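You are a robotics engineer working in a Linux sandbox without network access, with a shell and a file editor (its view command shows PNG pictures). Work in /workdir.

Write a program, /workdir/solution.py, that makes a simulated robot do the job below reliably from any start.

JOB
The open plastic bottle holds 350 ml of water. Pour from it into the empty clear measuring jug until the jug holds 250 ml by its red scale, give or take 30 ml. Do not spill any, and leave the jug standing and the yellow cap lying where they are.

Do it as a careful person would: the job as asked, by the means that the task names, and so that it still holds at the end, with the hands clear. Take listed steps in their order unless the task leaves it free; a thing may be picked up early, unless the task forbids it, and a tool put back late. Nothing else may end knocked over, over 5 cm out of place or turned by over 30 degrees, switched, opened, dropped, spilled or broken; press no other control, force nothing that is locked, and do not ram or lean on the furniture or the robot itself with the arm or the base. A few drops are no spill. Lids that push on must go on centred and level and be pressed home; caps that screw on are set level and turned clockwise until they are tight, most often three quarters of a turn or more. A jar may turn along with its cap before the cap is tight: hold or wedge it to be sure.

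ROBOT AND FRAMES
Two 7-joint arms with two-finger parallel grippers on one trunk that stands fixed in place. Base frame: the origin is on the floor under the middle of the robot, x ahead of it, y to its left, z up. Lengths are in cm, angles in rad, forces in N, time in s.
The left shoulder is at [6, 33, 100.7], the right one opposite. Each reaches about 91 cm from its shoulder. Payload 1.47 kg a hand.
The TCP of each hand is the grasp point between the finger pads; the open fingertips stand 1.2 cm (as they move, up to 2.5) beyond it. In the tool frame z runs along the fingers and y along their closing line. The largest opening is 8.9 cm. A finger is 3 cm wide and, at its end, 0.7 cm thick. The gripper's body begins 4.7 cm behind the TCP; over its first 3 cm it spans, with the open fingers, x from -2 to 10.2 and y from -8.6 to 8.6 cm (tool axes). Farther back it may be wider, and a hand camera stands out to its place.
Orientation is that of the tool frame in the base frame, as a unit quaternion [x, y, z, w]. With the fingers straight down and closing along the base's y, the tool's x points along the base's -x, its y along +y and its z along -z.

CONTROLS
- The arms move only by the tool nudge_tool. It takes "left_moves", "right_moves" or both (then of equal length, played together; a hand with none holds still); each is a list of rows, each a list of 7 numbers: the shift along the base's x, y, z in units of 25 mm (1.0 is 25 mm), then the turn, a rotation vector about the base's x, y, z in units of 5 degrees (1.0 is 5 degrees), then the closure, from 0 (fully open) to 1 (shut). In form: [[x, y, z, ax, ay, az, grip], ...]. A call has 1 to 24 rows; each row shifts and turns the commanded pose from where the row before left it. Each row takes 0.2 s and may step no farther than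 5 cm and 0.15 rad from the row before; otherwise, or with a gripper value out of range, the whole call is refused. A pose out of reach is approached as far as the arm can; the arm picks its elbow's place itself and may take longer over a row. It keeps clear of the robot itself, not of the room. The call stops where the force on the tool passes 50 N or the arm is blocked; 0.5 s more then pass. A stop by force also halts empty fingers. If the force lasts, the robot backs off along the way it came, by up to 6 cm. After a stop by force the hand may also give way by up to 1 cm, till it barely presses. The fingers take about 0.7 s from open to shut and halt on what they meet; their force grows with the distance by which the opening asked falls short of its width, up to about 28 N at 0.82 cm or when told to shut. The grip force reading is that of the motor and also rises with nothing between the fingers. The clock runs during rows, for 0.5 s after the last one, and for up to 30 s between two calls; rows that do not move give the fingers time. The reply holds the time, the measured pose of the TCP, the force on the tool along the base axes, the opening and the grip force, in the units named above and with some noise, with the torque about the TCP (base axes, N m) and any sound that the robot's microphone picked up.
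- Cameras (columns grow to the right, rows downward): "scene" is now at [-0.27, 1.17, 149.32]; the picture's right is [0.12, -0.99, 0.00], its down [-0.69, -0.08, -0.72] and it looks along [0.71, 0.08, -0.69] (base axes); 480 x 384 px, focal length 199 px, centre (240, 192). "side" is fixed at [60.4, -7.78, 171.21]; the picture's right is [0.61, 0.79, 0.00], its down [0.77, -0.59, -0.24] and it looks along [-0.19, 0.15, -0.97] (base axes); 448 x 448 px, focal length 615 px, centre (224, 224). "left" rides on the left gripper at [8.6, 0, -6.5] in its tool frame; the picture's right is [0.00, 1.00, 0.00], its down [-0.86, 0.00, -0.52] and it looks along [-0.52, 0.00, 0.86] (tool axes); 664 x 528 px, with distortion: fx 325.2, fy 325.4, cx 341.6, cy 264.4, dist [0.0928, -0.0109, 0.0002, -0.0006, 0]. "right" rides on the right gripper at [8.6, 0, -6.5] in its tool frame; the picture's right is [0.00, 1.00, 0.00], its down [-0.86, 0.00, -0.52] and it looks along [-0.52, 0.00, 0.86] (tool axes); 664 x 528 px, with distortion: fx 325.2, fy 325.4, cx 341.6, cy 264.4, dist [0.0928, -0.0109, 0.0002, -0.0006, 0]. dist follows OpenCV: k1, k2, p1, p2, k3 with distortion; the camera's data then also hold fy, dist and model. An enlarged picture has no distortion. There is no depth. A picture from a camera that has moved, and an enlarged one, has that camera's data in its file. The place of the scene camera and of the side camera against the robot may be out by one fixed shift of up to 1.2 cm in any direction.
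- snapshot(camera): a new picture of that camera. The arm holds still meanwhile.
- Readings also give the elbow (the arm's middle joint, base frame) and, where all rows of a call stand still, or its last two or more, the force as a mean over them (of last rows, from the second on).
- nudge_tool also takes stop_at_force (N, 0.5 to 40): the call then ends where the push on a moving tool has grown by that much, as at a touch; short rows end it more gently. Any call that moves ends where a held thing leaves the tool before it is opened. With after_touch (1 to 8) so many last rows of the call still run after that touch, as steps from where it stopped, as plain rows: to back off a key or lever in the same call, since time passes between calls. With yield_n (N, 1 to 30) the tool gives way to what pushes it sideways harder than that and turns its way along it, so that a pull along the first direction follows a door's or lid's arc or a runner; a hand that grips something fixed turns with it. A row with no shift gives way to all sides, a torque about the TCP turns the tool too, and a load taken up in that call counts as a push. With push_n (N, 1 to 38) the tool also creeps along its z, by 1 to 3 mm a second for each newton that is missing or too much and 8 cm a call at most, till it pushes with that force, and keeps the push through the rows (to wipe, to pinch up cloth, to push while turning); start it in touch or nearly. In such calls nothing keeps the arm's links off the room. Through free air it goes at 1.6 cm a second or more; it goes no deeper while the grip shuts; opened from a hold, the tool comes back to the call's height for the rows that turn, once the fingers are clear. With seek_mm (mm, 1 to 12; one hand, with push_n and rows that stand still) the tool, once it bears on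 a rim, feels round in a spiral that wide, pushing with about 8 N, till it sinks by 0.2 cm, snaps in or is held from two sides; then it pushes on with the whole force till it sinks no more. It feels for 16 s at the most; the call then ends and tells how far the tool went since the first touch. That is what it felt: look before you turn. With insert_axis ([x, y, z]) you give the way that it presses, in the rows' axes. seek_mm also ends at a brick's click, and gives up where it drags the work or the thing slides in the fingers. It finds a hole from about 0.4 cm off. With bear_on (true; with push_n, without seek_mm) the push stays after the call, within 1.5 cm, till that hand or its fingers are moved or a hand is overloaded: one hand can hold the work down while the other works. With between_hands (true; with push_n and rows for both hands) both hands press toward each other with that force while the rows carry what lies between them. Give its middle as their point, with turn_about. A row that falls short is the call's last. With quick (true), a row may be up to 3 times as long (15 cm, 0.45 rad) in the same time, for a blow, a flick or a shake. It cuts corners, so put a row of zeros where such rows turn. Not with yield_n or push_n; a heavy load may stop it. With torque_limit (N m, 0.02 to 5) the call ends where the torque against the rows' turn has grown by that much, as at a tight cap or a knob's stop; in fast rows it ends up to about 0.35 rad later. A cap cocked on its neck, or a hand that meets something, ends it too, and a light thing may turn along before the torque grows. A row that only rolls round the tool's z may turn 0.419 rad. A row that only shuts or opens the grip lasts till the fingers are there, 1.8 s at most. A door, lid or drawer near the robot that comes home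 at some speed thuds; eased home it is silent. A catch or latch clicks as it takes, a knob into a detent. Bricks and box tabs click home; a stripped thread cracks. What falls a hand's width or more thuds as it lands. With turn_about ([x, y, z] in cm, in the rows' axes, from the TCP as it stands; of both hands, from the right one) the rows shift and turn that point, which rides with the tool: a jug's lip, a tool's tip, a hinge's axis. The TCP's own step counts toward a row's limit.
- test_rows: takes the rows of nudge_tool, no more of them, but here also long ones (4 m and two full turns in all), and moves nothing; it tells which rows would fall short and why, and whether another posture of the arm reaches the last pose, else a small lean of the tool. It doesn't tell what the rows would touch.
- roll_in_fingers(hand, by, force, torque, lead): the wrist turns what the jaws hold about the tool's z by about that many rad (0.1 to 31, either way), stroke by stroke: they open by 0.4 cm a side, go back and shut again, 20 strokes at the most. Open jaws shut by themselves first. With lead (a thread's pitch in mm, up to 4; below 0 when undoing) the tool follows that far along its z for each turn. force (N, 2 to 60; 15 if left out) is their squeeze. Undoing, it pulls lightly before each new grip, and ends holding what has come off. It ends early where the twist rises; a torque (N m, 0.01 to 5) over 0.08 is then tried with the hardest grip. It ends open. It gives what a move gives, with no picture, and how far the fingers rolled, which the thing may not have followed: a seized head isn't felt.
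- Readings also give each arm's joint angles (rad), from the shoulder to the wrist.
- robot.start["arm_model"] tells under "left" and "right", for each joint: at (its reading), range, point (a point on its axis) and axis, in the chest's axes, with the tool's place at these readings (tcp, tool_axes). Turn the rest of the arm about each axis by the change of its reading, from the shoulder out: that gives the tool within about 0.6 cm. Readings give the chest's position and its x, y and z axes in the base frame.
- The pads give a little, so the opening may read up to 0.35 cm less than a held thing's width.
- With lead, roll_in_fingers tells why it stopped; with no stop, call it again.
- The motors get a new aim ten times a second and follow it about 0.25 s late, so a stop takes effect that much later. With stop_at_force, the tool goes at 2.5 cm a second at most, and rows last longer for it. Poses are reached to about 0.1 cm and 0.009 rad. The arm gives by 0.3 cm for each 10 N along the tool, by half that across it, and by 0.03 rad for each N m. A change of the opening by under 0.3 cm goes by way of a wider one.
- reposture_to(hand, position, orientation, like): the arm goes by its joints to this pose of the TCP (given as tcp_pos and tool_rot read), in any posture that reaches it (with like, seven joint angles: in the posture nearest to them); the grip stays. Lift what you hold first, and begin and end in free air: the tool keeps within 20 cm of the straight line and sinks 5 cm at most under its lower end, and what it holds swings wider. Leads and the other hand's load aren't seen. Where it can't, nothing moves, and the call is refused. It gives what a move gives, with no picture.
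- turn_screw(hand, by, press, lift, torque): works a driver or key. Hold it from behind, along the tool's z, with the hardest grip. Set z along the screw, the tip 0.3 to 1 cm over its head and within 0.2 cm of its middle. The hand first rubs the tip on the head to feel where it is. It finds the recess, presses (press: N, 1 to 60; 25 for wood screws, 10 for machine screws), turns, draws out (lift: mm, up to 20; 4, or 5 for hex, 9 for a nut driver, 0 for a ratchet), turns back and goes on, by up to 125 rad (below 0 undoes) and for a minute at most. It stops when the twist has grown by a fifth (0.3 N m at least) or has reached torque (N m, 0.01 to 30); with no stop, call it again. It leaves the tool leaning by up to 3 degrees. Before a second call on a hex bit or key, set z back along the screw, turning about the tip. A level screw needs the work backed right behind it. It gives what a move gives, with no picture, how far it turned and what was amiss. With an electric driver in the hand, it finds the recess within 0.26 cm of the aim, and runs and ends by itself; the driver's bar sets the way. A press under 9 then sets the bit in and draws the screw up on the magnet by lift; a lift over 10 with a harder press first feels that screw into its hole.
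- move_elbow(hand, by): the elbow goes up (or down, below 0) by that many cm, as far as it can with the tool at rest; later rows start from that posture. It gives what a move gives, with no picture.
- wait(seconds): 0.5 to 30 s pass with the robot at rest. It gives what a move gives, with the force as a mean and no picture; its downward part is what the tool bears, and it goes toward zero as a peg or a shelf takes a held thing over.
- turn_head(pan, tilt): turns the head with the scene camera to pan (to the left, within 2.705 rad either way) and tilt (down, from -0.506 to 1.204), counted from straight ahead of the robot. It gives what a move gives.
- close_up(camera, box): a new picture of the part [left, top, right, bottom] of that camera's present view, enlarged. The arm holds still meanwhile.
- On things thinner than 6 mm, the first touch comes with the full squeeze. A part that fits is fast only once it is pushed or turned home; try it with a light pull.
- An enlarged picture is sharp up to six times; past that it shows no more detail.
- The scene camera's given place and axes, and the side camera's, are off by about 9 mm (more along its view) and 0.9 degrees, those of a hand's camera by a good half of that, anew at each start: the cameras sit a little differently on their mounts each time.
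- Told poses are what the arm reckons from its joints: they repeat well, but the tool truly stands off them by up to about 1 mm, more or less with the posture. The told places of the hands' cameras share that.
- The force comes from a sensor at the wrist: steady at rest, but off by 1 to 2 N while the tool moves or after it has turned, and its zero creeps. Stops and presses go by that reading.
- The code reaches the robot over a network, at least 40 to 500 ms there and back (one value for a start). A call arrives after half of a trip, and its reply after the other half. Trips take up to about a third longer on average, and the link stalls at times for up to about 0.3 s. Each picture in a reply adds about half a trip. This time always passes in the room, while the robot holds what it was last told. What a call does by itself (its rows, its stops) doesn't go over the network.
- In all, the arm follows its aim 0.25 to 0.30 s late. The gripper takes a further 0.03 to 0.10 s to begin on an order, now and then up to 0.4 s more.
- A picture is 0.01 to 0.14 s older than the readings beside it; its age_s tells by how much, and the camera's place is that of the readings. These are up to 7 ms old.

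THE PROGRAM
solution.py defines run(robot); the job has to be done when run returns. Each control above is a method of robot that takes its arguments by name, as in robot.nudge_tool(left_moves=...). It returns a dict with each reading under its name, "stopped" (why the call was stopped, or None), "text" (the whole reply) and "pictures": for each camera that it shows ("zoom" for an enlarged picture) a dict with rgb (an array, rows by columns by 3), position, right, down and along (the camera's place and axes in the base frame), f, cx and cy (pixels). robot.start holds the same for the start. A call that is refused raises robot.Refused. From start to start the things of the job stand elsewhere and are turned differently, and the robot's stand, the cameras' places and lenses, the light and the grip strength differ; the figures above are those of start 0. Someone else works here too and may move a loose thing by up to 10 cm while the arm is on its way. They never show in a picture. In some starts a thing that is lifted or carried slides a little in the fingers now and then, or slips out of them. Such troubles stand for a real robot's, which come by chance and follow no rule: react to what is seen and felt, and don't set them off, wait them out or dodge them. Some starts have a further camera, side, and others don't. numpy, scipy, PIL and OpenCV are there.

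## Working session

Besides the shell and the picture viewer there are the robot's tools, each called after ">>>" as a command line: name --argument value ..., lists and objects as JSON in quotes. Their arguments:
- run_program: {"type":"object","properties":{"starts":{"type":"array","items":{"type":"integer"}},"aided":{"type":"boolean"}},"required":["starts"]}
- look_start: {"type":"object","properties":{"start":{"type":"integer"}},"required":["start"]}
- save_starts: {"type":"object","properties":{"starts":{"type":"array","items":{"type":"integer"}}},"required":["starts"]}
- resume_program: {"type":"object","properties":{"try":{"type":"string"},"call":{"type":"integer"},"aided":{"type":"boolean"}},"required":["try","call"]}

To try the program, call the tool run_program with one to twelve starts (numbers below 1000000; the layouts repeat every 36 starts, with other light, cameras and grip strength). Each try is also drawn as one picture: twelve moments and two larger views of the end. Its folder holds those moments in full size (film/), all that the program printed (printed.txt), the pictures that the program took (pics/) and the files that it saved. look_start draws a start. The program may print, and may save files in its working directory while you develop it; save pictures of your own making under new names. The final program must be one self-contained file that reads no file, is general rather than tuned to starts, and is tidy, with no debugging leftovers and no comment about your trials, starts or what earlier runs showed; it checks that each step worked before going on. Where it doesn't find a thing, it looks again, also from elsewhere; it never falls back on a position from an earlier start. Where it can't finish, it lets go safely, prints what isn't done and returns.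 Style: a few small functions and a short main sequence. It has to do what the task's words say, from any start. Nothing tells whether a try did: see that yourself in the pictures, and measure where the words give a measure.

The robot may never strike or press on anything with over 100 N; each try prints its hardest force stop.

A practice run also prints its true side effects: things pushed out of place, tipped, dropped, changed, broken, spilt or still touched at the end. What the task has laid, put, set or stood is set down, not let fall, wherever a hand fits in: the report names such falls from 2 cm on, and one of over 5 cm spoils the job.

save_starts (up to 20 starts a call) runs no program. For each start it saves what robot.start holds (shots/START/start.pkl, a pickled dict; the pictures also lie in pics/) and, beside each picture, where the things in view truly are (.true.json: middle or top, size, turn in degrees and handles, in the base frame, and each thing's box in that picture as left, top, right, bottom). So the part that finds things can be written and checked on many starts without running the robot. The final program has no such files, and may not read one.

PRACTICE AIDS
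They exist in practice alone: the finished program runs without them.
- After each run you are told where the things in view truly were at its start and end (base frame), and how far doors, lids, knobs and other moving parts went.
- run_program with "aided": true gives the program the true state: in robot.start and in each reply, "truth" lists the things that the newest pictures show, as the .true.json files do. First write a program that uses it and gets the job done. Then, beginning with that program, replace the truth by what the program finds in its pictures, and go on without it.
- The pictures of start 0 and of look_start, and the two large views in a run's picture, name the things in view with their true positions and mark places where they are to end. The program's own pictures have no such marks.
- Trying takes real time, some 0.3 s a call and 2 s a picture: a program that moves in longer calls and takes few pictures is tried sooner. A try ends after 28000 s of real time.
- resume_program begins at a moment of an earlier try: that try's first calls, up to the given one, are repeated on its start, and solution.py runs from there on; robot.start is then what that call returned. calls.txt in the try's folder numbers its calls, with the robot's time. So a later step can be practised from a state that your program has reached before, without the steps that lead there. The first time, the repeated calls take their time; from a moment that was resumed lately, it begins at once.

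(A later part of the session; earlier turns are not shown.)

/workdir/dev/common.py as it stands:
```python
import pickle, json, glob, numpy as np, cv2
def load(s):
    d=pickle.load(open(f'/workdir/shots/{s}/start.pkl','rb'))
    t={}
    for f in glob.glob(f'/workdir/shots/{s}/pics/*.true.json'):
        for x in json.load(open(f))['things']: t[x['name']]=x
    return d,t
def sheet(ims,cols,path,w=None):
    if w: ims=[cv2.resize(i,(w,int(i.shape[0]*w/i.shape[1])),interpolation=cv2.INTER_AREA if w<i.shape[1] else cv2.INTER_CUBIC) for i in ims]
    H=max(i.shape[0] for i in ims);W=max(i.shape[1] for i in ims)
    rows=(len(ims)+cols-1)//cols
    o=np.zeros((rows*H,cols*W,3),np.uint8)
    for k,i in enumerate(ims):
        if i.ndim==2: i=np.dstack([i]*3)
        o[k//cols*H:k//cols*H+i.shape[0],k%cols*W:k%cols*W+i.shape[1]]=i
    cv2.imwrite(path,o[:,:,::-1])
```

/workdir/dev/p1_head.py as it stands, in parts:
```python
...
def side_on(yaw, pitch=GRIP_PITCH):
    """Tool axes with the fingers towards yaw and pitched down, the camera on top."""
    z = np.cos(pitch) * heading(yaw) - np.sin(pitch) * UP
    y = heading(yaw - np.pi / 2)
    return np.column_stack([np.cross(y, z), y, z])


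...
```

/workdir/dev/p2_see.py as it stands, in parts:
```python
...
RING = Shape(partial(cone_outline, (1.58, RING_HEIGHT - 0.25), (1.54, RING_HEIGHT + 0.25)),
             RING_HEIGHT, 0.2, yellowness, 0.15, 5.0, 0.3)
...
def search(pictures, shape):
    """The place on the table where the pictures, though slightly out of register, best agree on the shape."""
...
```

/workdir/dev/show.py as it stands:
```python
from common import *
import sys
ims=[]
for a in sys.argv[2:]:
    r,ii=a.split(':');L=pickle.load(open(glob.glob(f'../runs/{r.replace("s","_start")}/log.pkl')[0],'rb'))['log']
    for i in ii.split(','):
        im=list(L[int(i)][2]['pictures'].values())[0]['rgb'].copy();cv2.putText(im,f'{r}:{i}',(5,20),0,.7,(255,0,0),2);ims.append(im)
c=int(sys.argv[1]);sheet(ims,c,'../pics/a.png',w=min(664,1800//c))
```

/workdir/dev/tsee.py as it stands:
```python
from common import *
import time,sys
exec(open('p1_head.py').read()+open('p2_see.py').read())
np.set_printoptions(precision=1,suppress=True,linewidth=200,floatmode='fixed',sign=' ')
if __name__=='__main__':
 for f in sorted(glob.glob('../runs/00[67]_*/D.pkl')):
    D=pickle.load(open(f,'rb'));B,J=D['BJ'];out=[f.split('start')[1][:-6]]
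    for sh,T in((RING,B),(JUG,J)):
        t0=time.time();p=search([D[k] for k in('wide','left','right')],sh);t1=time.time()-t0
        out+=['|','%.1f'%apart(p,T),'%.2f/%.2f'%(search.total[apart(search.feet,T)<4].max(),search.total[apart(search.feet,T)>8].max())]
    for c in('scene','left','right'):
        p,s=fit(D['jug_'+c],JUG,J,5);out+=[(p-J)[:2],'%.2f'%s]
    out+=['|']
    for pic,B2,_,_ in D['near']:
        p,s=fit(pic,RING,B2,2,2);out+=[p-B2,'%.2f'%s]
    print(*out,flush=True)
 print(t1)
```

View /workdir/pics/a.png

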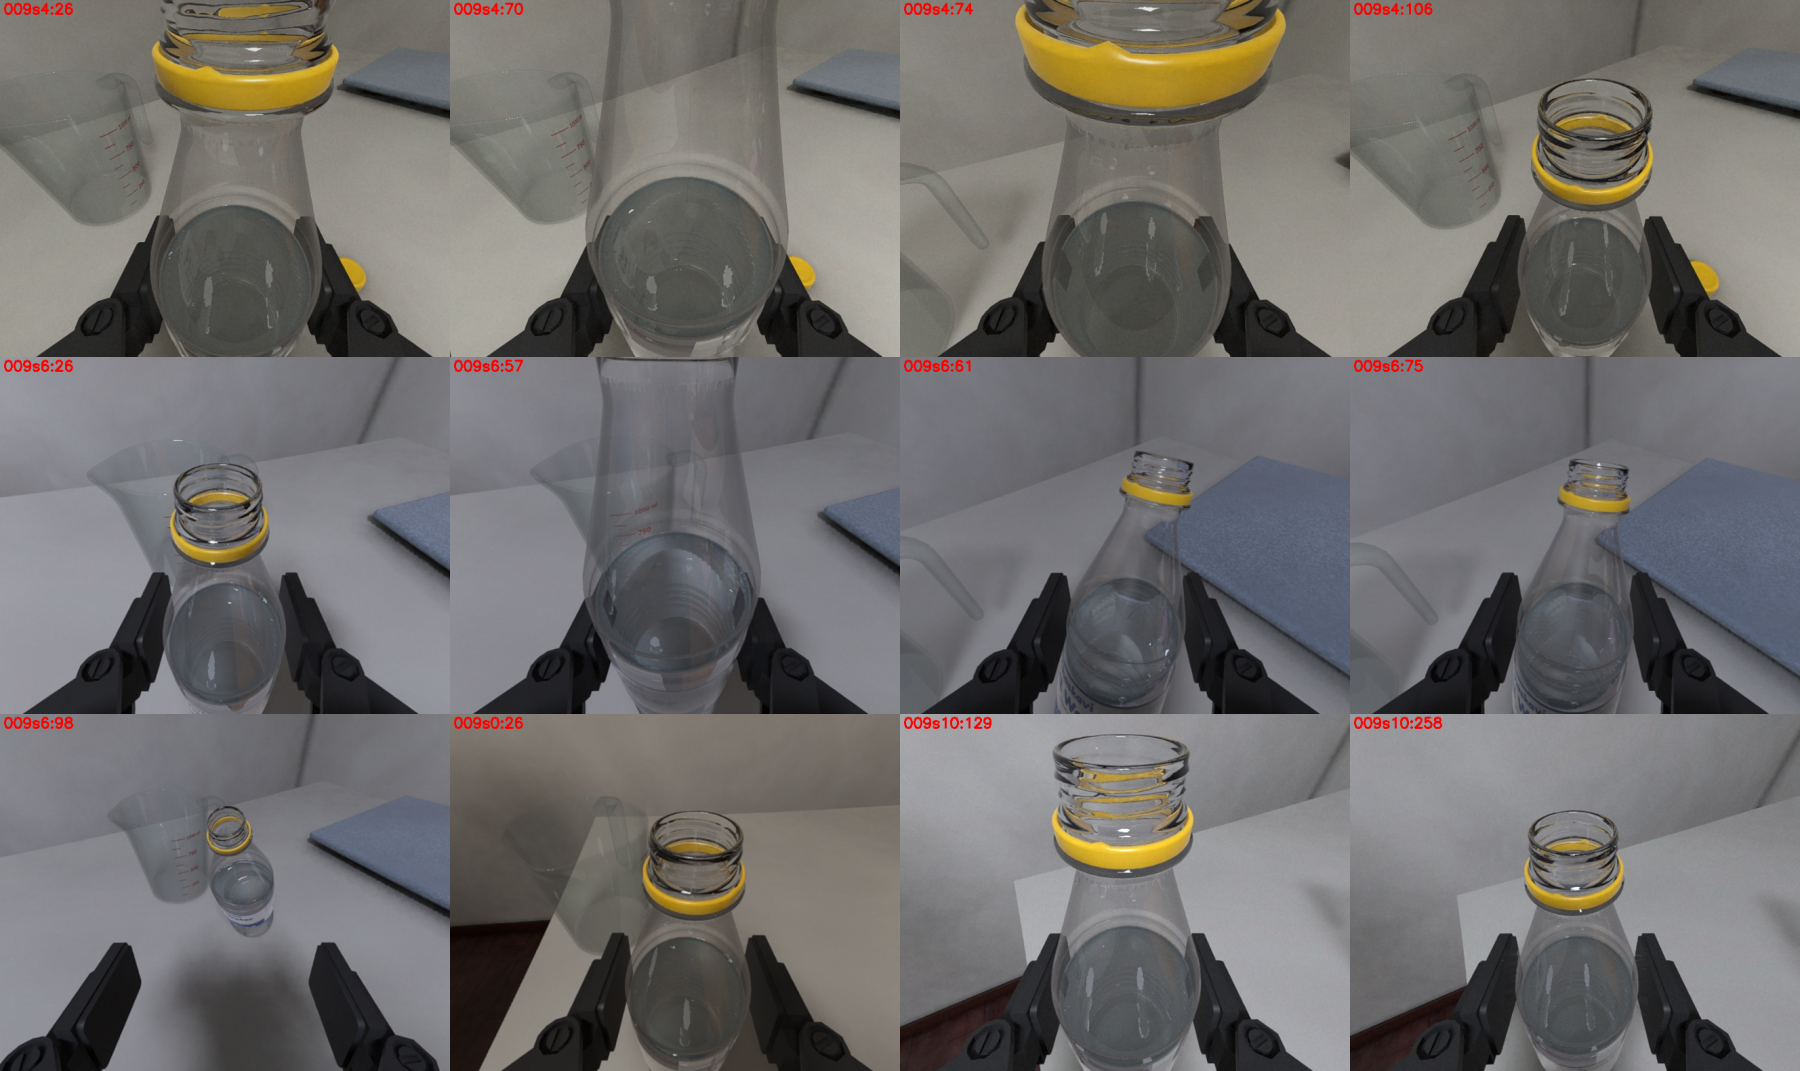

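```bash
cd /workdir/dev; python show.py 3 009s10:37,41,42,88,92,93; cat ../runs/009_start6/log.txt | grep -v KEY | cut -c1-200 | head -70
```

```text
  0   0.0 fit FING space 1.2 [-0.15 -0.31  0.08] 0.73 
  0   0.0 fit FING space 1.2 [-0.1   0.31 -0.19] 0.77 
  8   5.3 fit RING table 5 [ 74.5 -20.6  75. ] 0.71 
  9   5.3 fit RING table 5 [ 74.39 -19.77  75.  ] 0.67 
 10   5.3 fit RING table 5 [ 74.47 -19.86  75.  ] 0.70 
 11   5.3 fit JUG table 5 [ 1.09 -0.17  0.  ] 0.57 
 12   5.3 fit JUG table 5 [ 0.47 -0.05  0.  ] 0.58 
 13   5.3 fit JUG table 5 [ 0.56 -0.56  0.  ] 0.53 
 13   5.3 plan_job right cost 0.17 yaw 0.44 [ 74.44 -19.96] [86.54 -7.53]
 15  16.2 fit JUG table 12 [ 0.48 -0.13  0.  ] 0.60 
 16  16.2 fit RING table 6 [ 73.58 -19.22  75.  ] 0.53 
 18  19.5 fit JUG table 12 [ 0.5  -0.19  0.  ] 0.60 
 19  19.5 fit RING space 1.4 [ 73.74 -19.21  74.9 ] 0.67 
 21  21.6 fit RING view 1.4 [ 73.68 -19.27  74.92] 0.62 
   INHAND 23 [ 0.3  -0.12 -0.01]
   INHAND 24 [ 0.52 -0.14 -4.64]
 26  29.0 measure_slide [4.1  0.41] 4.1000000000000005 5.92 27.0 [-0.2 -0.7  3.9]
 27  29.0 fit JUG table 12 [ 0.53 -0.28  0.  ] 0.63 
 28  29.0 measure_slide [4.1  0.41] 4.1000000000000005 5.92 27.0 [-0.2 -0.7  3.9]
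   STOP 29 nudge_tool stopped in row 3 (right hand): the force on the tool changed by as much as was asked; the commanded pose now lies on the row's line, as far along as t
 39  43.9 fit RING table 5 [ 74.79 -20.63  75.  ] 0.70 
 40  43.9 fit RING table 5 [ 74.7  -19.83  75.  ] 0.66 
 41  43.9 fit RING table 5 [ 74.76 -19.89  75.  ] 0.70 
 42  43.9 fit JUG table 5 [ 1.   -0.08  0.  ] 0.55 
 43  43.9 fit JUG table 5 [ 0.47 -0.05  0.  ] 0.57 
 44  43.9 fit JUG table 5 [ 0.59 -0.59  0.  ] 0.53 
 44  43.9 plan_job right cost 0.19 yaw 0.44 [ 74.74 -20.  ] [86.53 -7.52]
 46  54.8 fit JUG table 12 [ 0.51 -0.36  0.  ] 0.59 
 47  54.8 fit RING table 6 [ 73.88 -19.23  75.  ] 0.51 
 49  58.2 fit JUG table 12 [ 0.43 -0.27  0.  ] 0.60 
 50  58.2 fit RING space 1.4 [ 74.05 -19.25  74.9 ] 0.67 
 52  60.3 fit RING view 1.4 [ 73.99 -19.31  74.92] 0.62 
   INHAND 54 [ 0.4  -0.17 -0.02]
 57  67.0 measure_slide [0.45 0.  ] 0.0 5.88 27.2 [ 0.3 -0.3 -3.5]
 58  67.0 fit JUG table 12 [ 0.62 -0.3   0.  ] 0.62 
   INHAND 59 [ 0.27  0.27 -4.47]
 61  71.3 measure_slide [0. 0.] 0.0 6.05 27.9 [-0.8  0.2 -2.2]
 62  71.3 fit JUG table 12 [ 0.5  -0.27  0.  ] 0.61 
 65  78.2 measure_slide [0. 0.] 0.0 6.05 27.7 [-0.3 -0.8 -3.8]
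 66  78.2 watch tilt 61.8 g 370 R [ 0.09 -3.35 -3.02] 0.41 J [-2.25  3.89  0.  ] 0.44 ml 0 [ 1.   -0.28  1.2   0.23  6.06]
 70  84.6 fit JUG table 5 [-3.53  4.7   0.  ] 0.38 MISS
 71  84.6 fit JUG table 5 [-2.19  3.37  0.  ] 0.31 MISS
   INHAND 73 [ 0.17  0.17 -4.79]
 74  91.5 fit JUG table 12 [-4.29  4.54  0.  ] 0.57 
 75  91.5 measure_slide [2.85 0.  ] 0.0 5.96 26.3 [1.4 1.2 2.3]
   INHAND 76 [ 1.58 -0.55 -4.64]
   STOP 77 nudge_tool stopped in row 3 (right hand): the force on the tool changed by as much as was asked; the commanded pose now lies on the row's line, as far along as t
 87 108.6 fit RING table 5 [ 70.7  -20.11  75.  ] 0.43 
 88 108.6 fit RING table 5 [ 70.53 -18.11  75.  ] 0.31 
 89 108.6 fit RING table 5 [ 70.68 -20.06  75.  ] 0.37 
 90 108.6 fit JUG table 5 [1.   0.17 0.  ] 0.56 
 91 108.6 fit JUG table 5 [ 0.57 -1.18  0.  ] 0.58 
 92 108.6 fit JUG table 5 [0.47 0.76 0.  ] 0.56 
 92 108.6 plan_job right cost 0.04 yaw 0.21 [ 70.62 -19.27] [86.52 -7.39]
 94 118.7 fit JUG table 12 [ 0.5  -0.05  0.  ] 0.60 
 95 118.7 fit RING table 6 [ 71.19 -19.41  75.  ] 0.34 
 97 122.0 fit JUG table 12 [ 0.38 -0.18  0.  ] 0.61 
 98 122.0 fit RING space 1.4 [ 73.15 -18.9   72.63] 0.43 
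108 132.8 fit RING table 5 [ 70.7  -20.11  75.  ] 0.43 
109 132.8 fit RING table 5 [ 70.53 -18.11  75.  ] 0.31 
110 132.8 fit RING table 5 [ 70.65 -20.06  75.  ] 0.37 
111 132.8 fit JUG table 5 [0.94 0.17 0.  ] 0.55 
112 132.8 fit JUG table 5 [ 0.54 -1.18  0.  ] 0.58 
113 132.8 fit JUG table 5 [0.44 0.64 0.  ] 0.57 
113 132.8 plan_job right cost 0.04 yaw 0.21 [ 70.61 -19.27] [86.49 -7.43]
115 143.0 fit JUG table 12 [ 0.73 -0.31  0.  ] 0.61 
116 143.0 fit RING table 6 [ 71.15 -19.41  75.  ] 0.33 
118 146.2 fit JUG table 12 [ 0.55 -0.19  0.  ] 0.61 
119 146.2 fit RING space 1.4 [ 72.97 -18.93  72.74] 0.41 
129 156.9 fit RING table 5 [ 70.7  -20.09  75.  ] 0.43 
```

View /workdir/pics/a.png

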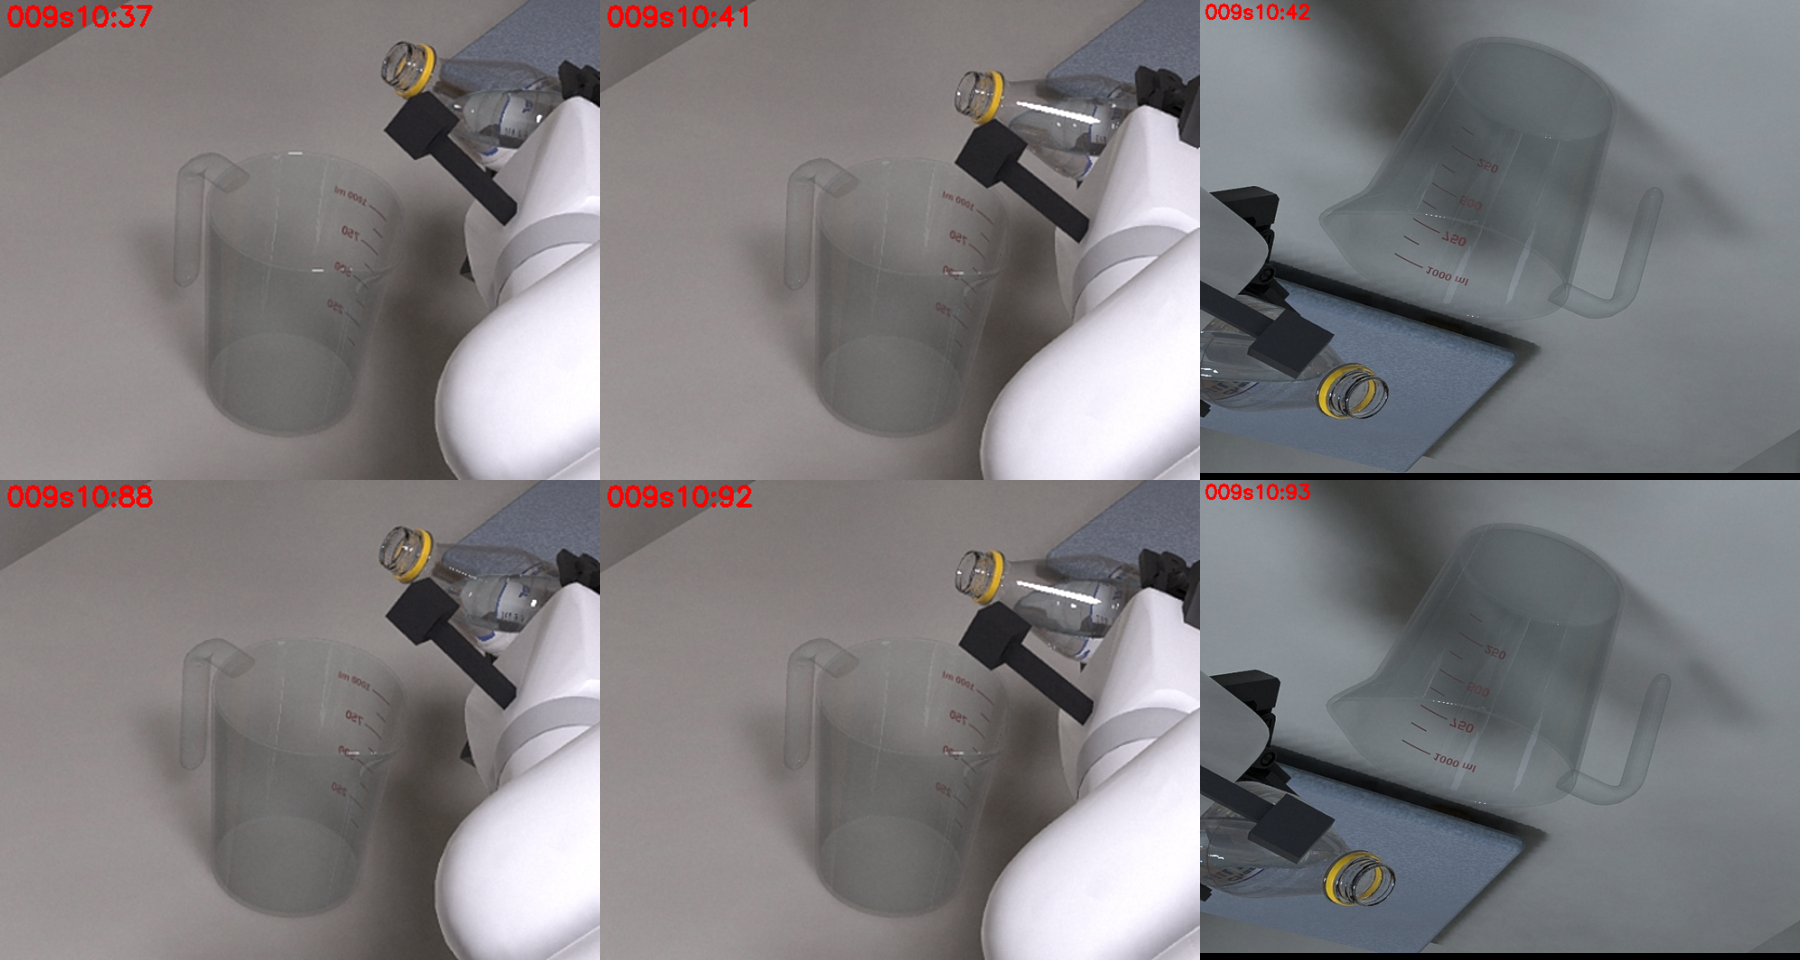

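```bash
cd /workdir/dev; sed -n 78,100p ../runs/009_start6/calls.txt | tr '\n' ';'; python show.py 3 009s6:84,85,86,87,88,89; python - <<'E'
from tsee import *
L=pickle.load(open('../runs/009_start6/log.pkl','rb'))['log']
P=lambda i:list(L[i][2]['pictures'].values())[0]
print(search([P(84),P(85),P(86)],RING))
for t in L[87][2]['truth']: print({k:v for k,v in t.items() if k!='box'})
for t in L[0][2]['truth']: print({k:v for k,v in t.items() if k!='box'})
E
```

```text
78 97.8 s nudge_tool;79 101.4 s nudge_tool;80 106.5 s reposture_to;81 107.4 s reposture_to;82 108.6 s turn_head;83 108.8 s snapshot;84 109.1 s snapshot;85 109.4 s snapshot;86 109.7 s close_up;87 111.5 s close_up;88 111.8 s close_up;89 112.2 s close_up;90 112.9 s close_up;91 113.2 s close_up;92 113.6 s close_up;93 118.7 s reposture_to;94 118.9 s close_up;95 119.3 s snapshot;96 122.0 s nudge_tool;97 122.2 s close_up;98 122.6 s snapshot;99 124.0 s nudge_tool;100 126.5 s nudge_tool;[ 70.5 -20.0  75.0]
{'name': 'water bottle', 'centre': [75.6, -20.3, 85.6], 'size': [6.4, 6.4, 21.3], 'yaw': -112.0, 'tilt': 25, 'foot_top_z': [74.4, 96.8]}
{'name': 'measuring jug', 'centre': [87.0, -8.2, 82.2], 'size': [17.3, 12.0, 14.5], 'yaw': -41.0, 'tilt': 0, 'foot_top_z': [75.0, 89.5], 'handles': [[93.1, -13.5, 83.0]]}
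{'name': 'water bottle', 'centre': [73.7, -19.5, 85.6], 'size': [6.4, 6.4, 21.3], 'yaw': -113.0, 'tilt': 0, 'foot_top_z': [75.0, 96.3]}
{'name': 'measuring jug', 'centre': [87.0, -8.2, 82.2], 'size': [17.3, 12.0, 14.5], 'yaw': -41.0, 'tilt': 0, 'foot_top_z': [75.0, 89.5], 'handles': [[93.1, -13.5, 83.0]]}
```

View /workdir/pics/a.png

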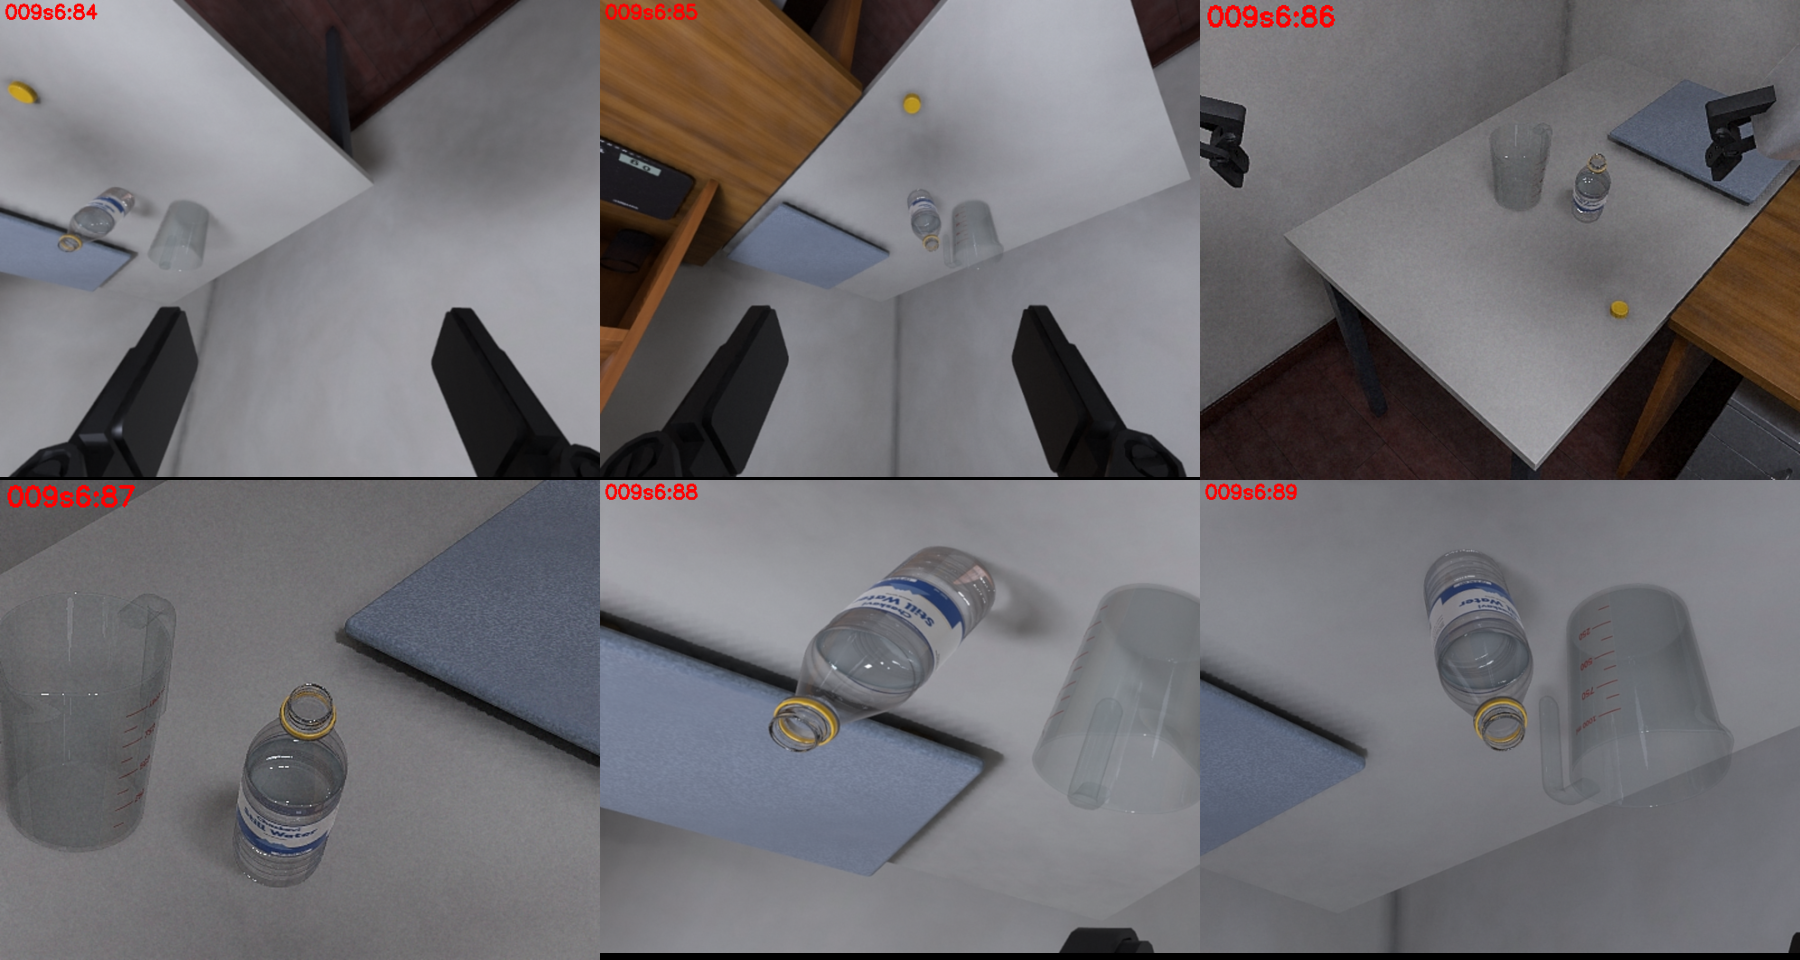

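```bash
cd /workdir/dev; cat > slips.py <<'E'
from tsee import *
for f in sorted(sum([glob.glob(f'../runs/{r}_*/log.pkl') for r in sys.argv[1:]],[])):
    L=pickle.load(open(f,'rb'))['log'];now={};t0=None;out=[]
    for n,(name,k,o) in enumerate(L):
        now={**now,**{a:b for a,b in o.items() if b is not None}}
        held=[h for h in('left','right') if now[h+'_grip_width']<8]
        if not held:
            if t0 is not None: out.append('end%.0f |'%(now['time']-t0))
            t0=None;continue
        h=held[0]
        for t in o.get('truth') or []:
            if t['name']=='water bottle':
                R=Rotation.from_quat(now[h+'_tool_rot']).as_matrix()@side_on(0.).T
                d=(np.array(t['centre'])-now[h+'_tcp_pos'])@R-[0,0,1.13]
                tl=np.degrees(np.arccos(R[2,2]))
                if t0 is None:t0=now['time'];last=d
                if abs(d-last).max()>.3:
                    out.append('[%d] %.0fs tilt%.0f/%.0f x%.1f z%.1f F%.1f w%.1f;'%(n,now['time']-t0,tl,t['tilt'],d[0],d[2],now[h+'_wrist_force'][2],now[h+'_grip_width']));last=d
    print(f.split('/')[2],*out)
E
python slips.py 008 009 010
```

```text
008_start0 end65 | [75] 2s tilt0/0 x-0.7 z-1.2 F-0.5 w5.8;
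008_start1 end79 | end6 |
008_start2 [25] 2s tilt0/0 x-0.8 z-2.0 F-5.4 w6.0; [29] 12s tilt0/2 x-0.8 z-2.7 F-4.8 w5.9; end92 | end6 |
008_start3 end65 | end6 |
009_start0 [24] 2s tilt0/0 x1.0 z-4.6 F1.7 w5.9; end7 | [59] 6s tilt0/2 x0.1 z-0.4 F-4.0 w5.9; [111] 70s tilt0/3 x-0.2 z-1.0 F-1.2 w5.9; end75 |
009_start10 [29] 10s tilt0/2 x0.1 z-0.5 F-6.2 w5.9; [44] 32s tilt0/4 x-0.0 z-1.2 F-6.2 w5.9; end47 | [76] 2s tilt0/1 x0.3 z-0.4 F-3.8 w5.9; [98] 39s tilt0/3 x0.2 z-0.8 F-3.7 w5.9; end46 | [127] 2s tilt0/1 x0.6 z-2.8 F-3.8 w5.9; end8 | [168] 19s tilt62/62 x0.1 z-0.9 F-5.4 w5.9; end46 | [210] 2s tilt0/1 x0.6 z-2.8 F-4.0 w5.9; [224] 26s tilt0/1 x0.5 z-3.1 F-4.1 w5.9; [227] 32s tilt0/3 x0.5 z-3.8 F-3.7 w5.9; [228] 35s tilt0/4 x0.4 z-4.3 F-3.5 w5.9; end39 | [256] 2s tilt0/0 x1.3 z-4.8 F3.2 w5.9; end8 |
009_start11
009_start12 [29] 9s tilt0/2 x0.2 z-0.5 F1.7 w5.9; end94 |
009_start13 [101] 79s tilt0/4 x0.2 z-1.4 F-1.6 w6.0; end87 |
009_start2 [80] 73s tilt62/62 x0.2 z-0.4 F-1.5 w5.9; [87] 86s tilt0/3 x-0.0 z-1.1 F-2.7 w5.9; end93 |
009_start4 [24] 2s tilt0/0 x-0.0 z-2.0 F-7.3 w6.0; end8 | [72] 6s tilt0/4 x-0.2 z-1.3 F-3.3 w5.9; [78] 15s tilt0/5 x-0.2 z-1.6 F-3.5 w5.9; end17 | [104] 2s tilt0/4 x0.9 z-4.1 F-3.9 w6.0; end6 | [139] 6s tilt0/2 x0.1 z-0.3 F-3.4 w5.9; end76 |
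009_start5 end86 |
009_start6 [24] 2s tilt0/1 x0.5 z-4.6 F4.3 w5.9; end8 | [59] 6s tilt0/24 x0.3 z-4.5 F-0.2 w6.0; [73] 28s tilt1/21 x0.2 z-4.8 F2.3 w6.0; [76] 31s tilt2/26 x1.6 z-4.6 F5.3 w6.2; end34 |
009_start7 end88 |
009_start8 [73] 57s tilt62/61 x-0.2 z-0.1 F-1.0 w5.9; end72 |
009_start9 end83 |
```

```bash
cd /workdir/runs; cat ../dev/grip_tail.py; for d in 010_*; do echo $d; cat $d/printed.txt | cut -c1-250; done
```

```text
np.set_printoptions(precision=1, suppress=True, linewidth=200,floatmode='fixed',sign=' ')
def run(robot):
    arms=[Arm(robot,'right'),Arm(robot,'left')];T={}
    def tr(o):
        T.update({t['name']:t for t in o['truth']});return np.array(T['water bottle']['centre'])
    B=np.r_[tr(robot.start)[:2],75];j=T['measuring jug'];J=np.r_[j['centre'][:2],75]-1.45*heading(np.radians(j['yaw']))
    for a in arms: a.take_posture(a.REST)
    c,a,yaw,q=plan_job(arms,B,J);a.take_posture(q)
    for k in(1,2,3):
        B2=np.r_[tr(robot.snapshot(camera=a.name))[:2],75]
        if apart(B,B2)>1: print('moved');return
        a.move(approach_poses(B,yaw)[k])
    R=side_on(yaw);away=unit(B-J)
    for rep in range(2):
      for h,cl in((7.5,1),(11,1),(9.5,.34),(9.5,1),(7.5,.34),(11,.33)):
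        a.call('wait',seconds=.5);B=np.r_[tr(a.readings)[:2],75]
        p=B+h*UP-.4*heading(yaw);a.move((p,R));a.grip(cl);out=[]
        def rel(): return (tr(a.readings)-a.pose()[0])@a.bottle_frame()[1]
        d0=rel();w=a.read('grip_width'),a.read('grip_force')
        for pose in((p+2*UP,R),(p+2*UP+5*away,side_on(yaw+.1)),(p+2*UP,R)):
            a.nudge([pose],1.,.06);d=rel()-d0;out.append(d)
            if d[2]<-1.5: break
        print(h,cl,*w,*out,a.read('grip_width'))
        a.nudge([(np.r_[a.pose()[0][:2],p[2]-d[2]],R)],.5,.06);a.grip(0.)
010_start0
Traceback (most recent call last):
  File "solution.py", line 310, in run
    c,a,yaw,q=plan_job(arms,B,J);a.take_posture(q)
                                 ~~~~~~~~~~~~~~^^^
  File "solution.py", line 168, in take_posture
    self.confirm(pose, self.call("reposture_to", hand=self.name, position=pose[0].tolist(), like=joints.tolist(),
                       ~~~~~~~~~^^^^^^^^^^^^^^^^^^^^^^^^^^^^^^^^^^^^^^^^^^^^^^^^^^^^^^^^^^^^^^^^^^^^^^^^^^^^^^^^^
  File "solution.py", line 149, in call
    self.readings = getattr(self.robot, control)(**arguments)
                    ~~~~~~~~~~~~~~~~~~~~~~~~~~~~^^^^^^^^^^^^^
Refused: it found no way there; nothing moved
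010_start10
7.5 1 6.01 27.2 [ 0.1  0.0 -0.0] [ 0.1  0.0 -0.0] [ 0.0 -0.0 -0.0] 6.01
11 1 6.01 28.1 [ 0.0 -0.0 -0.0] [-0.0  0.0  0.0] [ 0.0 -0.0 -0.1] 5.96
9.5 0.34 6.12 5.4 [ 0.0  0.0 -0.0] [-0.0  0.0 -0.1] [-0.1  0.0 -0.5] 6.08
9.5 1 5.88 28.0 [-0.1  0.1  0.0] [-0.0 -0.0 -0.0] [-0.0  0.1 -0.0] 5.88
7.5 0.34 6.08 6.4 [ 0.0  0.0 -0.0] [ 0.0  0.0  0.0] [-0.1  0.1 -0.0] 6.08
11 0.33 6.12 3.9 [-0.3 -0.0 -0.6] [ 0.1 -0.2 -2.0] 6.29
7.5 1 5.96 26.8 [ 0.0  0.0 -0.0] [-0.1 -0.0 -0.0] [ 0.0 -0.1 -0.0] 5.92
11 1 5.92 27.4 [ 0.0 -0.1 -0.0] [ 0.1 -0.1 -2.2] 6.01
9.5 0.34 6.08 5.7 [-0.0  0.0 -2.1] 6.08
9.5 1 5.88 27.9 [ 0.4  0.0 -1.9] 5.92
7.5 0.34 6.08 5.4 [-0.1  0.0 -1.8] 6.08
11 0.33 6.12 3.9 [-0.2 -0.0 -0.4] [-0.3  0.0 -0.8] [-0.3  0.0 -0.7] 6.08
010_start13
7.5 1 6.05 20.6 [-0.0  0.0  0.0] [ 0.0  0.0 -0.1] [ 0.0  0.0 -0.2] 6.01
11 1 6.01 21.2 [ 0.0  0.0 -0.0] [-0.0 -0.1 -0.0] [ 0.0 -0.1 -0.1] 6.01
9.5 0.34 6.11 5.2 [-0.0  0.0 -0.0] [ 0.0 -0.0 -0.0] [-0.0  0.0 -0.1] 6.11
9.5 1 5.96 21.2 [ 0.0  0.0 -0.1] [-0.1  0.0 -0.5] [-0.1  0.0 -0.6] 5.92
7.5 0.34 6.09 3.6 [-0.9 -0.0 -0.6] [-0.9 -0.1 -0.6] [-0.9  0.0 -0.7] 6.09
11 0.33 6.11 2.9 [-0.2  0.1 -1.6] 6.11
7.5 1 5.92 20.7 [ 0.2 -0.0 -1.6] 5.92
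11 1 5.92 20.6 [ 0.6  0.1 -2.2] 5.96
9.5 0.34 6.09 3.5 [-0.4  0.0 -1.9] 6.11
9.5 1 5.92 20.9 [ 0.0 -0.0  0.0] [-0.0 -0.1 -0.1] [ 0.0 -0.1 -0.1] 5.92
7.5 0.34 6.09 3.6 [-1.0 -0.0 -0.5] [-0.9 -0.0 -0.5] [-1.0  0.0 -0.9] 6.09
11 0.33 6.11 2.9 [-0.3  0.0 -1.9] 6.09
010_start4
7.5 1 6.09 19.4 [-0.0 -0.0  0.0] [-0.0 -0.0  0.0] [ 0.0 -0.0  0.0] 6.09
11 1 6.09 20.2 [-0.1  0.0 -1.9] 6.04
9.5 0.34 6.15 7.1 [ 0.0  0.0  0.1] [-0.0  0.0 -0.3] [ 0.0 -0.1 -0.3] 6.09
9.5 1 5.97 19.7 [-0.4  0.1 -1.6] 6.09
7.5 0.34 6.09 3.9 [-1.2  0.1 -0.5] [-1.2  0.0 -0.5] [-1.3 -0.0 -0.5] 6.09
11 0.33 6.12 2.3 [-0.3  0.0 -1.5] 6.12
7.5 1 5.92 20.0 [ 0.0  0.1  0.1] [-0.3  0.1 -0.5] [-0.3 -0.0 -0.5] 5.92
11 1 5.92 19.8 [ 0.8 -0.0 -2.1] 6.09
9.5 0.34 6.09 4.3 [-0.8  0.1 -0.7] [-0.9 -0.0 -0.7] [-0.9 -0.0 -0.7] 6.09
9.5 1 5.92 20.1 [ 0.0 -0.0  0.0] [ 0.0 -0.0  0.0] [ 0.0 -0.0  0.0] 5.92
7.5 0.34 6.09 3.9 [-1.1  0.0 -0.5] [-0.2 -0.1 -2.0] 6.21
11 0.33 6.21 5.6 [-0.4 -0.0 -0.9] [-0.4 -0.0 -1.0] [-0.4  0.0 -0.9] 6.09
010_start5
7.5 1 5.88 27.5 [ 0.0 -0.1  0.0] [ 0.0 -0.0  0.1] [ 0.0 -0.0  0.0] 5.88
11 1 5.88 28.5 [ 0.0 -0.0 -0.0] [ 0.0  0.1 -0.0] [ 0.0  0.0 -0.1] 5.88
9.5 0.34 6.05 7.1 [ 0.0 -0.1 -0.0] [-0.0 -0.0 -0.1] [-0.0 -0.1 -0.1] 6.05
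9.5 1 5.88 27.8 [ 0.0 -0.0 -0.0] [ 0.0 -0.0 -0.1] [ 0.1 -0.0 -0.1] 5.88
7.5 0.34 6.05 7.5 [-0.0 -0.1  0.0] [-0.0 -0.0  0.1] [-0.0  0.0  0.1] 6.05
11 0.33 6.08 6.9 [-0.0  0.0 -0.0] [-0.1  0.0 -0.0] [ 0.0  0.0 -0.0] 6.08
7.5 1 5.88 27.8 [ 0.0 -0.0 -0.0] [ 0.0  0.0  0.0] [ 0.1 -0.0 -0.0] 5.88
11 1 5.88 27.1 [ 0.1 -0.0  0.1] [ 0.0 -0.0 -0.0] [ 0.1  0.0  0.1] 5.88
9.5 0.34 6.05 7.4 [-0.0 -0.0  0.0] [-0.1 -0.0  0.0] [-0.0  0.0  0.0] 6.05
9.5 1 5.88 27.5 [-0.0  0.0 -0.1] [-0.0 -0.0 -0.1] [-0.0  0.0 -0.0] 5.88
7.5 0.34 6.05 7.4 [-0.1 -0.0  0.1] [-0.1 -0.1  0.1] [-0.0 -0.1  0.0] 6.05
11 0.33 6.08 5.7 [ 0.0 -0.0 -0.1] [-0.1 -0.0 -0.1] [ 0.0 -0.0 -0.1] 6.08
010_start6
7.5 1 5.96 27.8 [ 0.0  0.1  0.1] [-0.1  0.1  0.1] [-0.0  0.0  0.1] 5.96
11 1 5.96 27.0 [ 0.0  0.0 -0.1] [ 0.0  0.0 -0.1] [-0.0  0.0 -0.1] 5.96
9.5 0.34 6.11 8.7 [ 0.0 -0.0 -0.1] [ 0.0  0.0 -0.0] [-0.1  0.0 -0.1] 6.11
9.5 1 5.96 27.0 [-0.1 -0.0  0.0] [-0.1  0.0  0.1] [-0.0 -0.0  0.1] 5.96
7.5 0.34 6.09 10.1 [ 0.0 -0.0  0.1] [ 0.8 -0.0 -2.1] 6.09
11 0.33 6.11 7.4 [ 0.1  0.1 -0.1] [ 0.1  0.0 -0.1] [ 0.1  0.1 -0.1] 6.09
7.5 1 5.88 27.5 [ 0.0 -0.0 -0.0] [-0.0  0.0  0.1] [ 0.1  0.0  0.0] 5.88
11 1 5.88 27.5 [ 0.3 -0.1 -1.6] 5.88
9.5 0.34 6.05 7.5 [ 0.0  0.0 -0.0] [-0.1 -0.0 -0.0] [-0.0 -0.0 -0.0] 6.05
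9.5 1 5.88 27.2 [ 0.1  0.0 -1.7] 5.88
7.5 0.34 6.05 7.2 [-0.0 -0.0  0.1] [ 0.0 -0.1  0.1] [-0.0 -0.1  0.0] 6.05
11 0.33 6.09 6.7 [-0.0  0.1 -0.1] [-0.0  0.0 -0.1] [-0.0  0.0 -0.2] 6.09
010_start8
7.5 1 5.88 26.2 [-0.0 -0.0 -2.2] 5.88
11 1 5.88 26.6 [ 0.0 -0.0 -0.1] [ 0.0 -0.0 -0.0] [-0.0 -0.0 -0.1] 5.88
9.5 0.34 6.05 7.2 [ 0.0  0.0  0.0] [-0.2 -0.0 -0.3] [-0.1 -0.0 -0.3] 6.05
9.5 1 5.88 27.0 [-0.0  0.0  0.1] [-0.0  0.0  0.0] [-0.0  0.1  0.0] 5.88
7.5 0.34 6.05 7.6 [ 0.2  0.0 -2.2] 6.05
11 0.33 6.09 3.5 [-0.3  0.0 -0.5] [-0.3  0.0 -0.5] [-0.3  0.1 -0.5] 6.09
7.5 1 5.88 26.7 [ 0.4 -0.1 -2.0] 5.92
11 1 5.88 27.3 [ 0.4 -0.0 -2.1] 5.92
9.5 0.34 6.05 6.7 [ 0.0  0.1 -0.1] [-0.0  0.1 -0.0] [-0.0  0.1 -0.0] 6.05
9.5 1 5.88 26.0 [ 0.0  0.0  0.1] [ 0.0 -0.0  0.1] [ 0.0 -0.0  0.1] 5.88
7.5 0.34 6.09 5.6 [-0.0 -0.0 -0.1] [-0.0  0.0 -0.1] [ 0.0  0.0 -0.1] 6.09
11 0.33 6.09 3.6 [-0.2 -0.1 -0.4] [-0.3  0.0 -0.4] [-0.2  0.0 -0.4] 6.09
010_start9
7.5 1 5.92 22.8 [-0.0  0.0 -0.1] [ 0.0  0.1 -0.1] [ 0.0  0.1  0.0] 5.92
11 1 5.92 22.8 [ 0.0 -0.0  0.0] [ 0.0 -0.0  0.1] [-0.1 -0.0  0.1] 5.92
9.5 0.34 6.05 7.2 [-0.1  0.0  0.0] [-0.1 -0.0  0.0] [ 0.0  0.0  0.1] 6.05
9.5 1 5.92 23.1 [-0.0 -0.0 -0.1] [-0.1 -0.0 -0.1] [-0.0 -0.0 -0.1] 5.92
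7.5 0.34 6.05 7.5 [ 0.1 -0.0  0.1] [ 0.1 -0.0  0.0] [ 0.0 -0.1 -0.0] 6.05
11 0.33 6.09 5.9 [-0.1  0.0 -0.2] [-0.2 -0.1 -0.2] [-0.2 -0.0 -0.3] 6.09
7.5 1 5.92 22.9 [ 0.0  0.0 -0.1] [ 0.1  0.1 -0.1] [-0.0 -0.0 -0.1] 5.92
11 1 5.92 23.4 [ 0.0  0.0 -0.1] [-0.0  0.0 -0.0] [ 0.1  0.0 -0.1] 5.92
9.5 0.34 6.05 7.2 [-0.1 -0.1  0.1] [-0.0  0.0  0.0] [-0.0  0.0  0.1] 6.05
9.5 1 5.92 22.6 [ 0.0 -0.1  0.1] [-0.0 -0.1  0.0] [-0.0 -0.1  0.1] 5.92
7.5 0.34 6.05 7.1 [ 0.0 -0.0  0.1] [ 0.0  0.0  0.1] [ 0.0  0.0  0.0] 6.05
11 0.33 6.09 5.4 [ 0.0  0.0  0.1] [-0.0  0.0  0.0] [-0.0  0.1  0.0] 6.09
```

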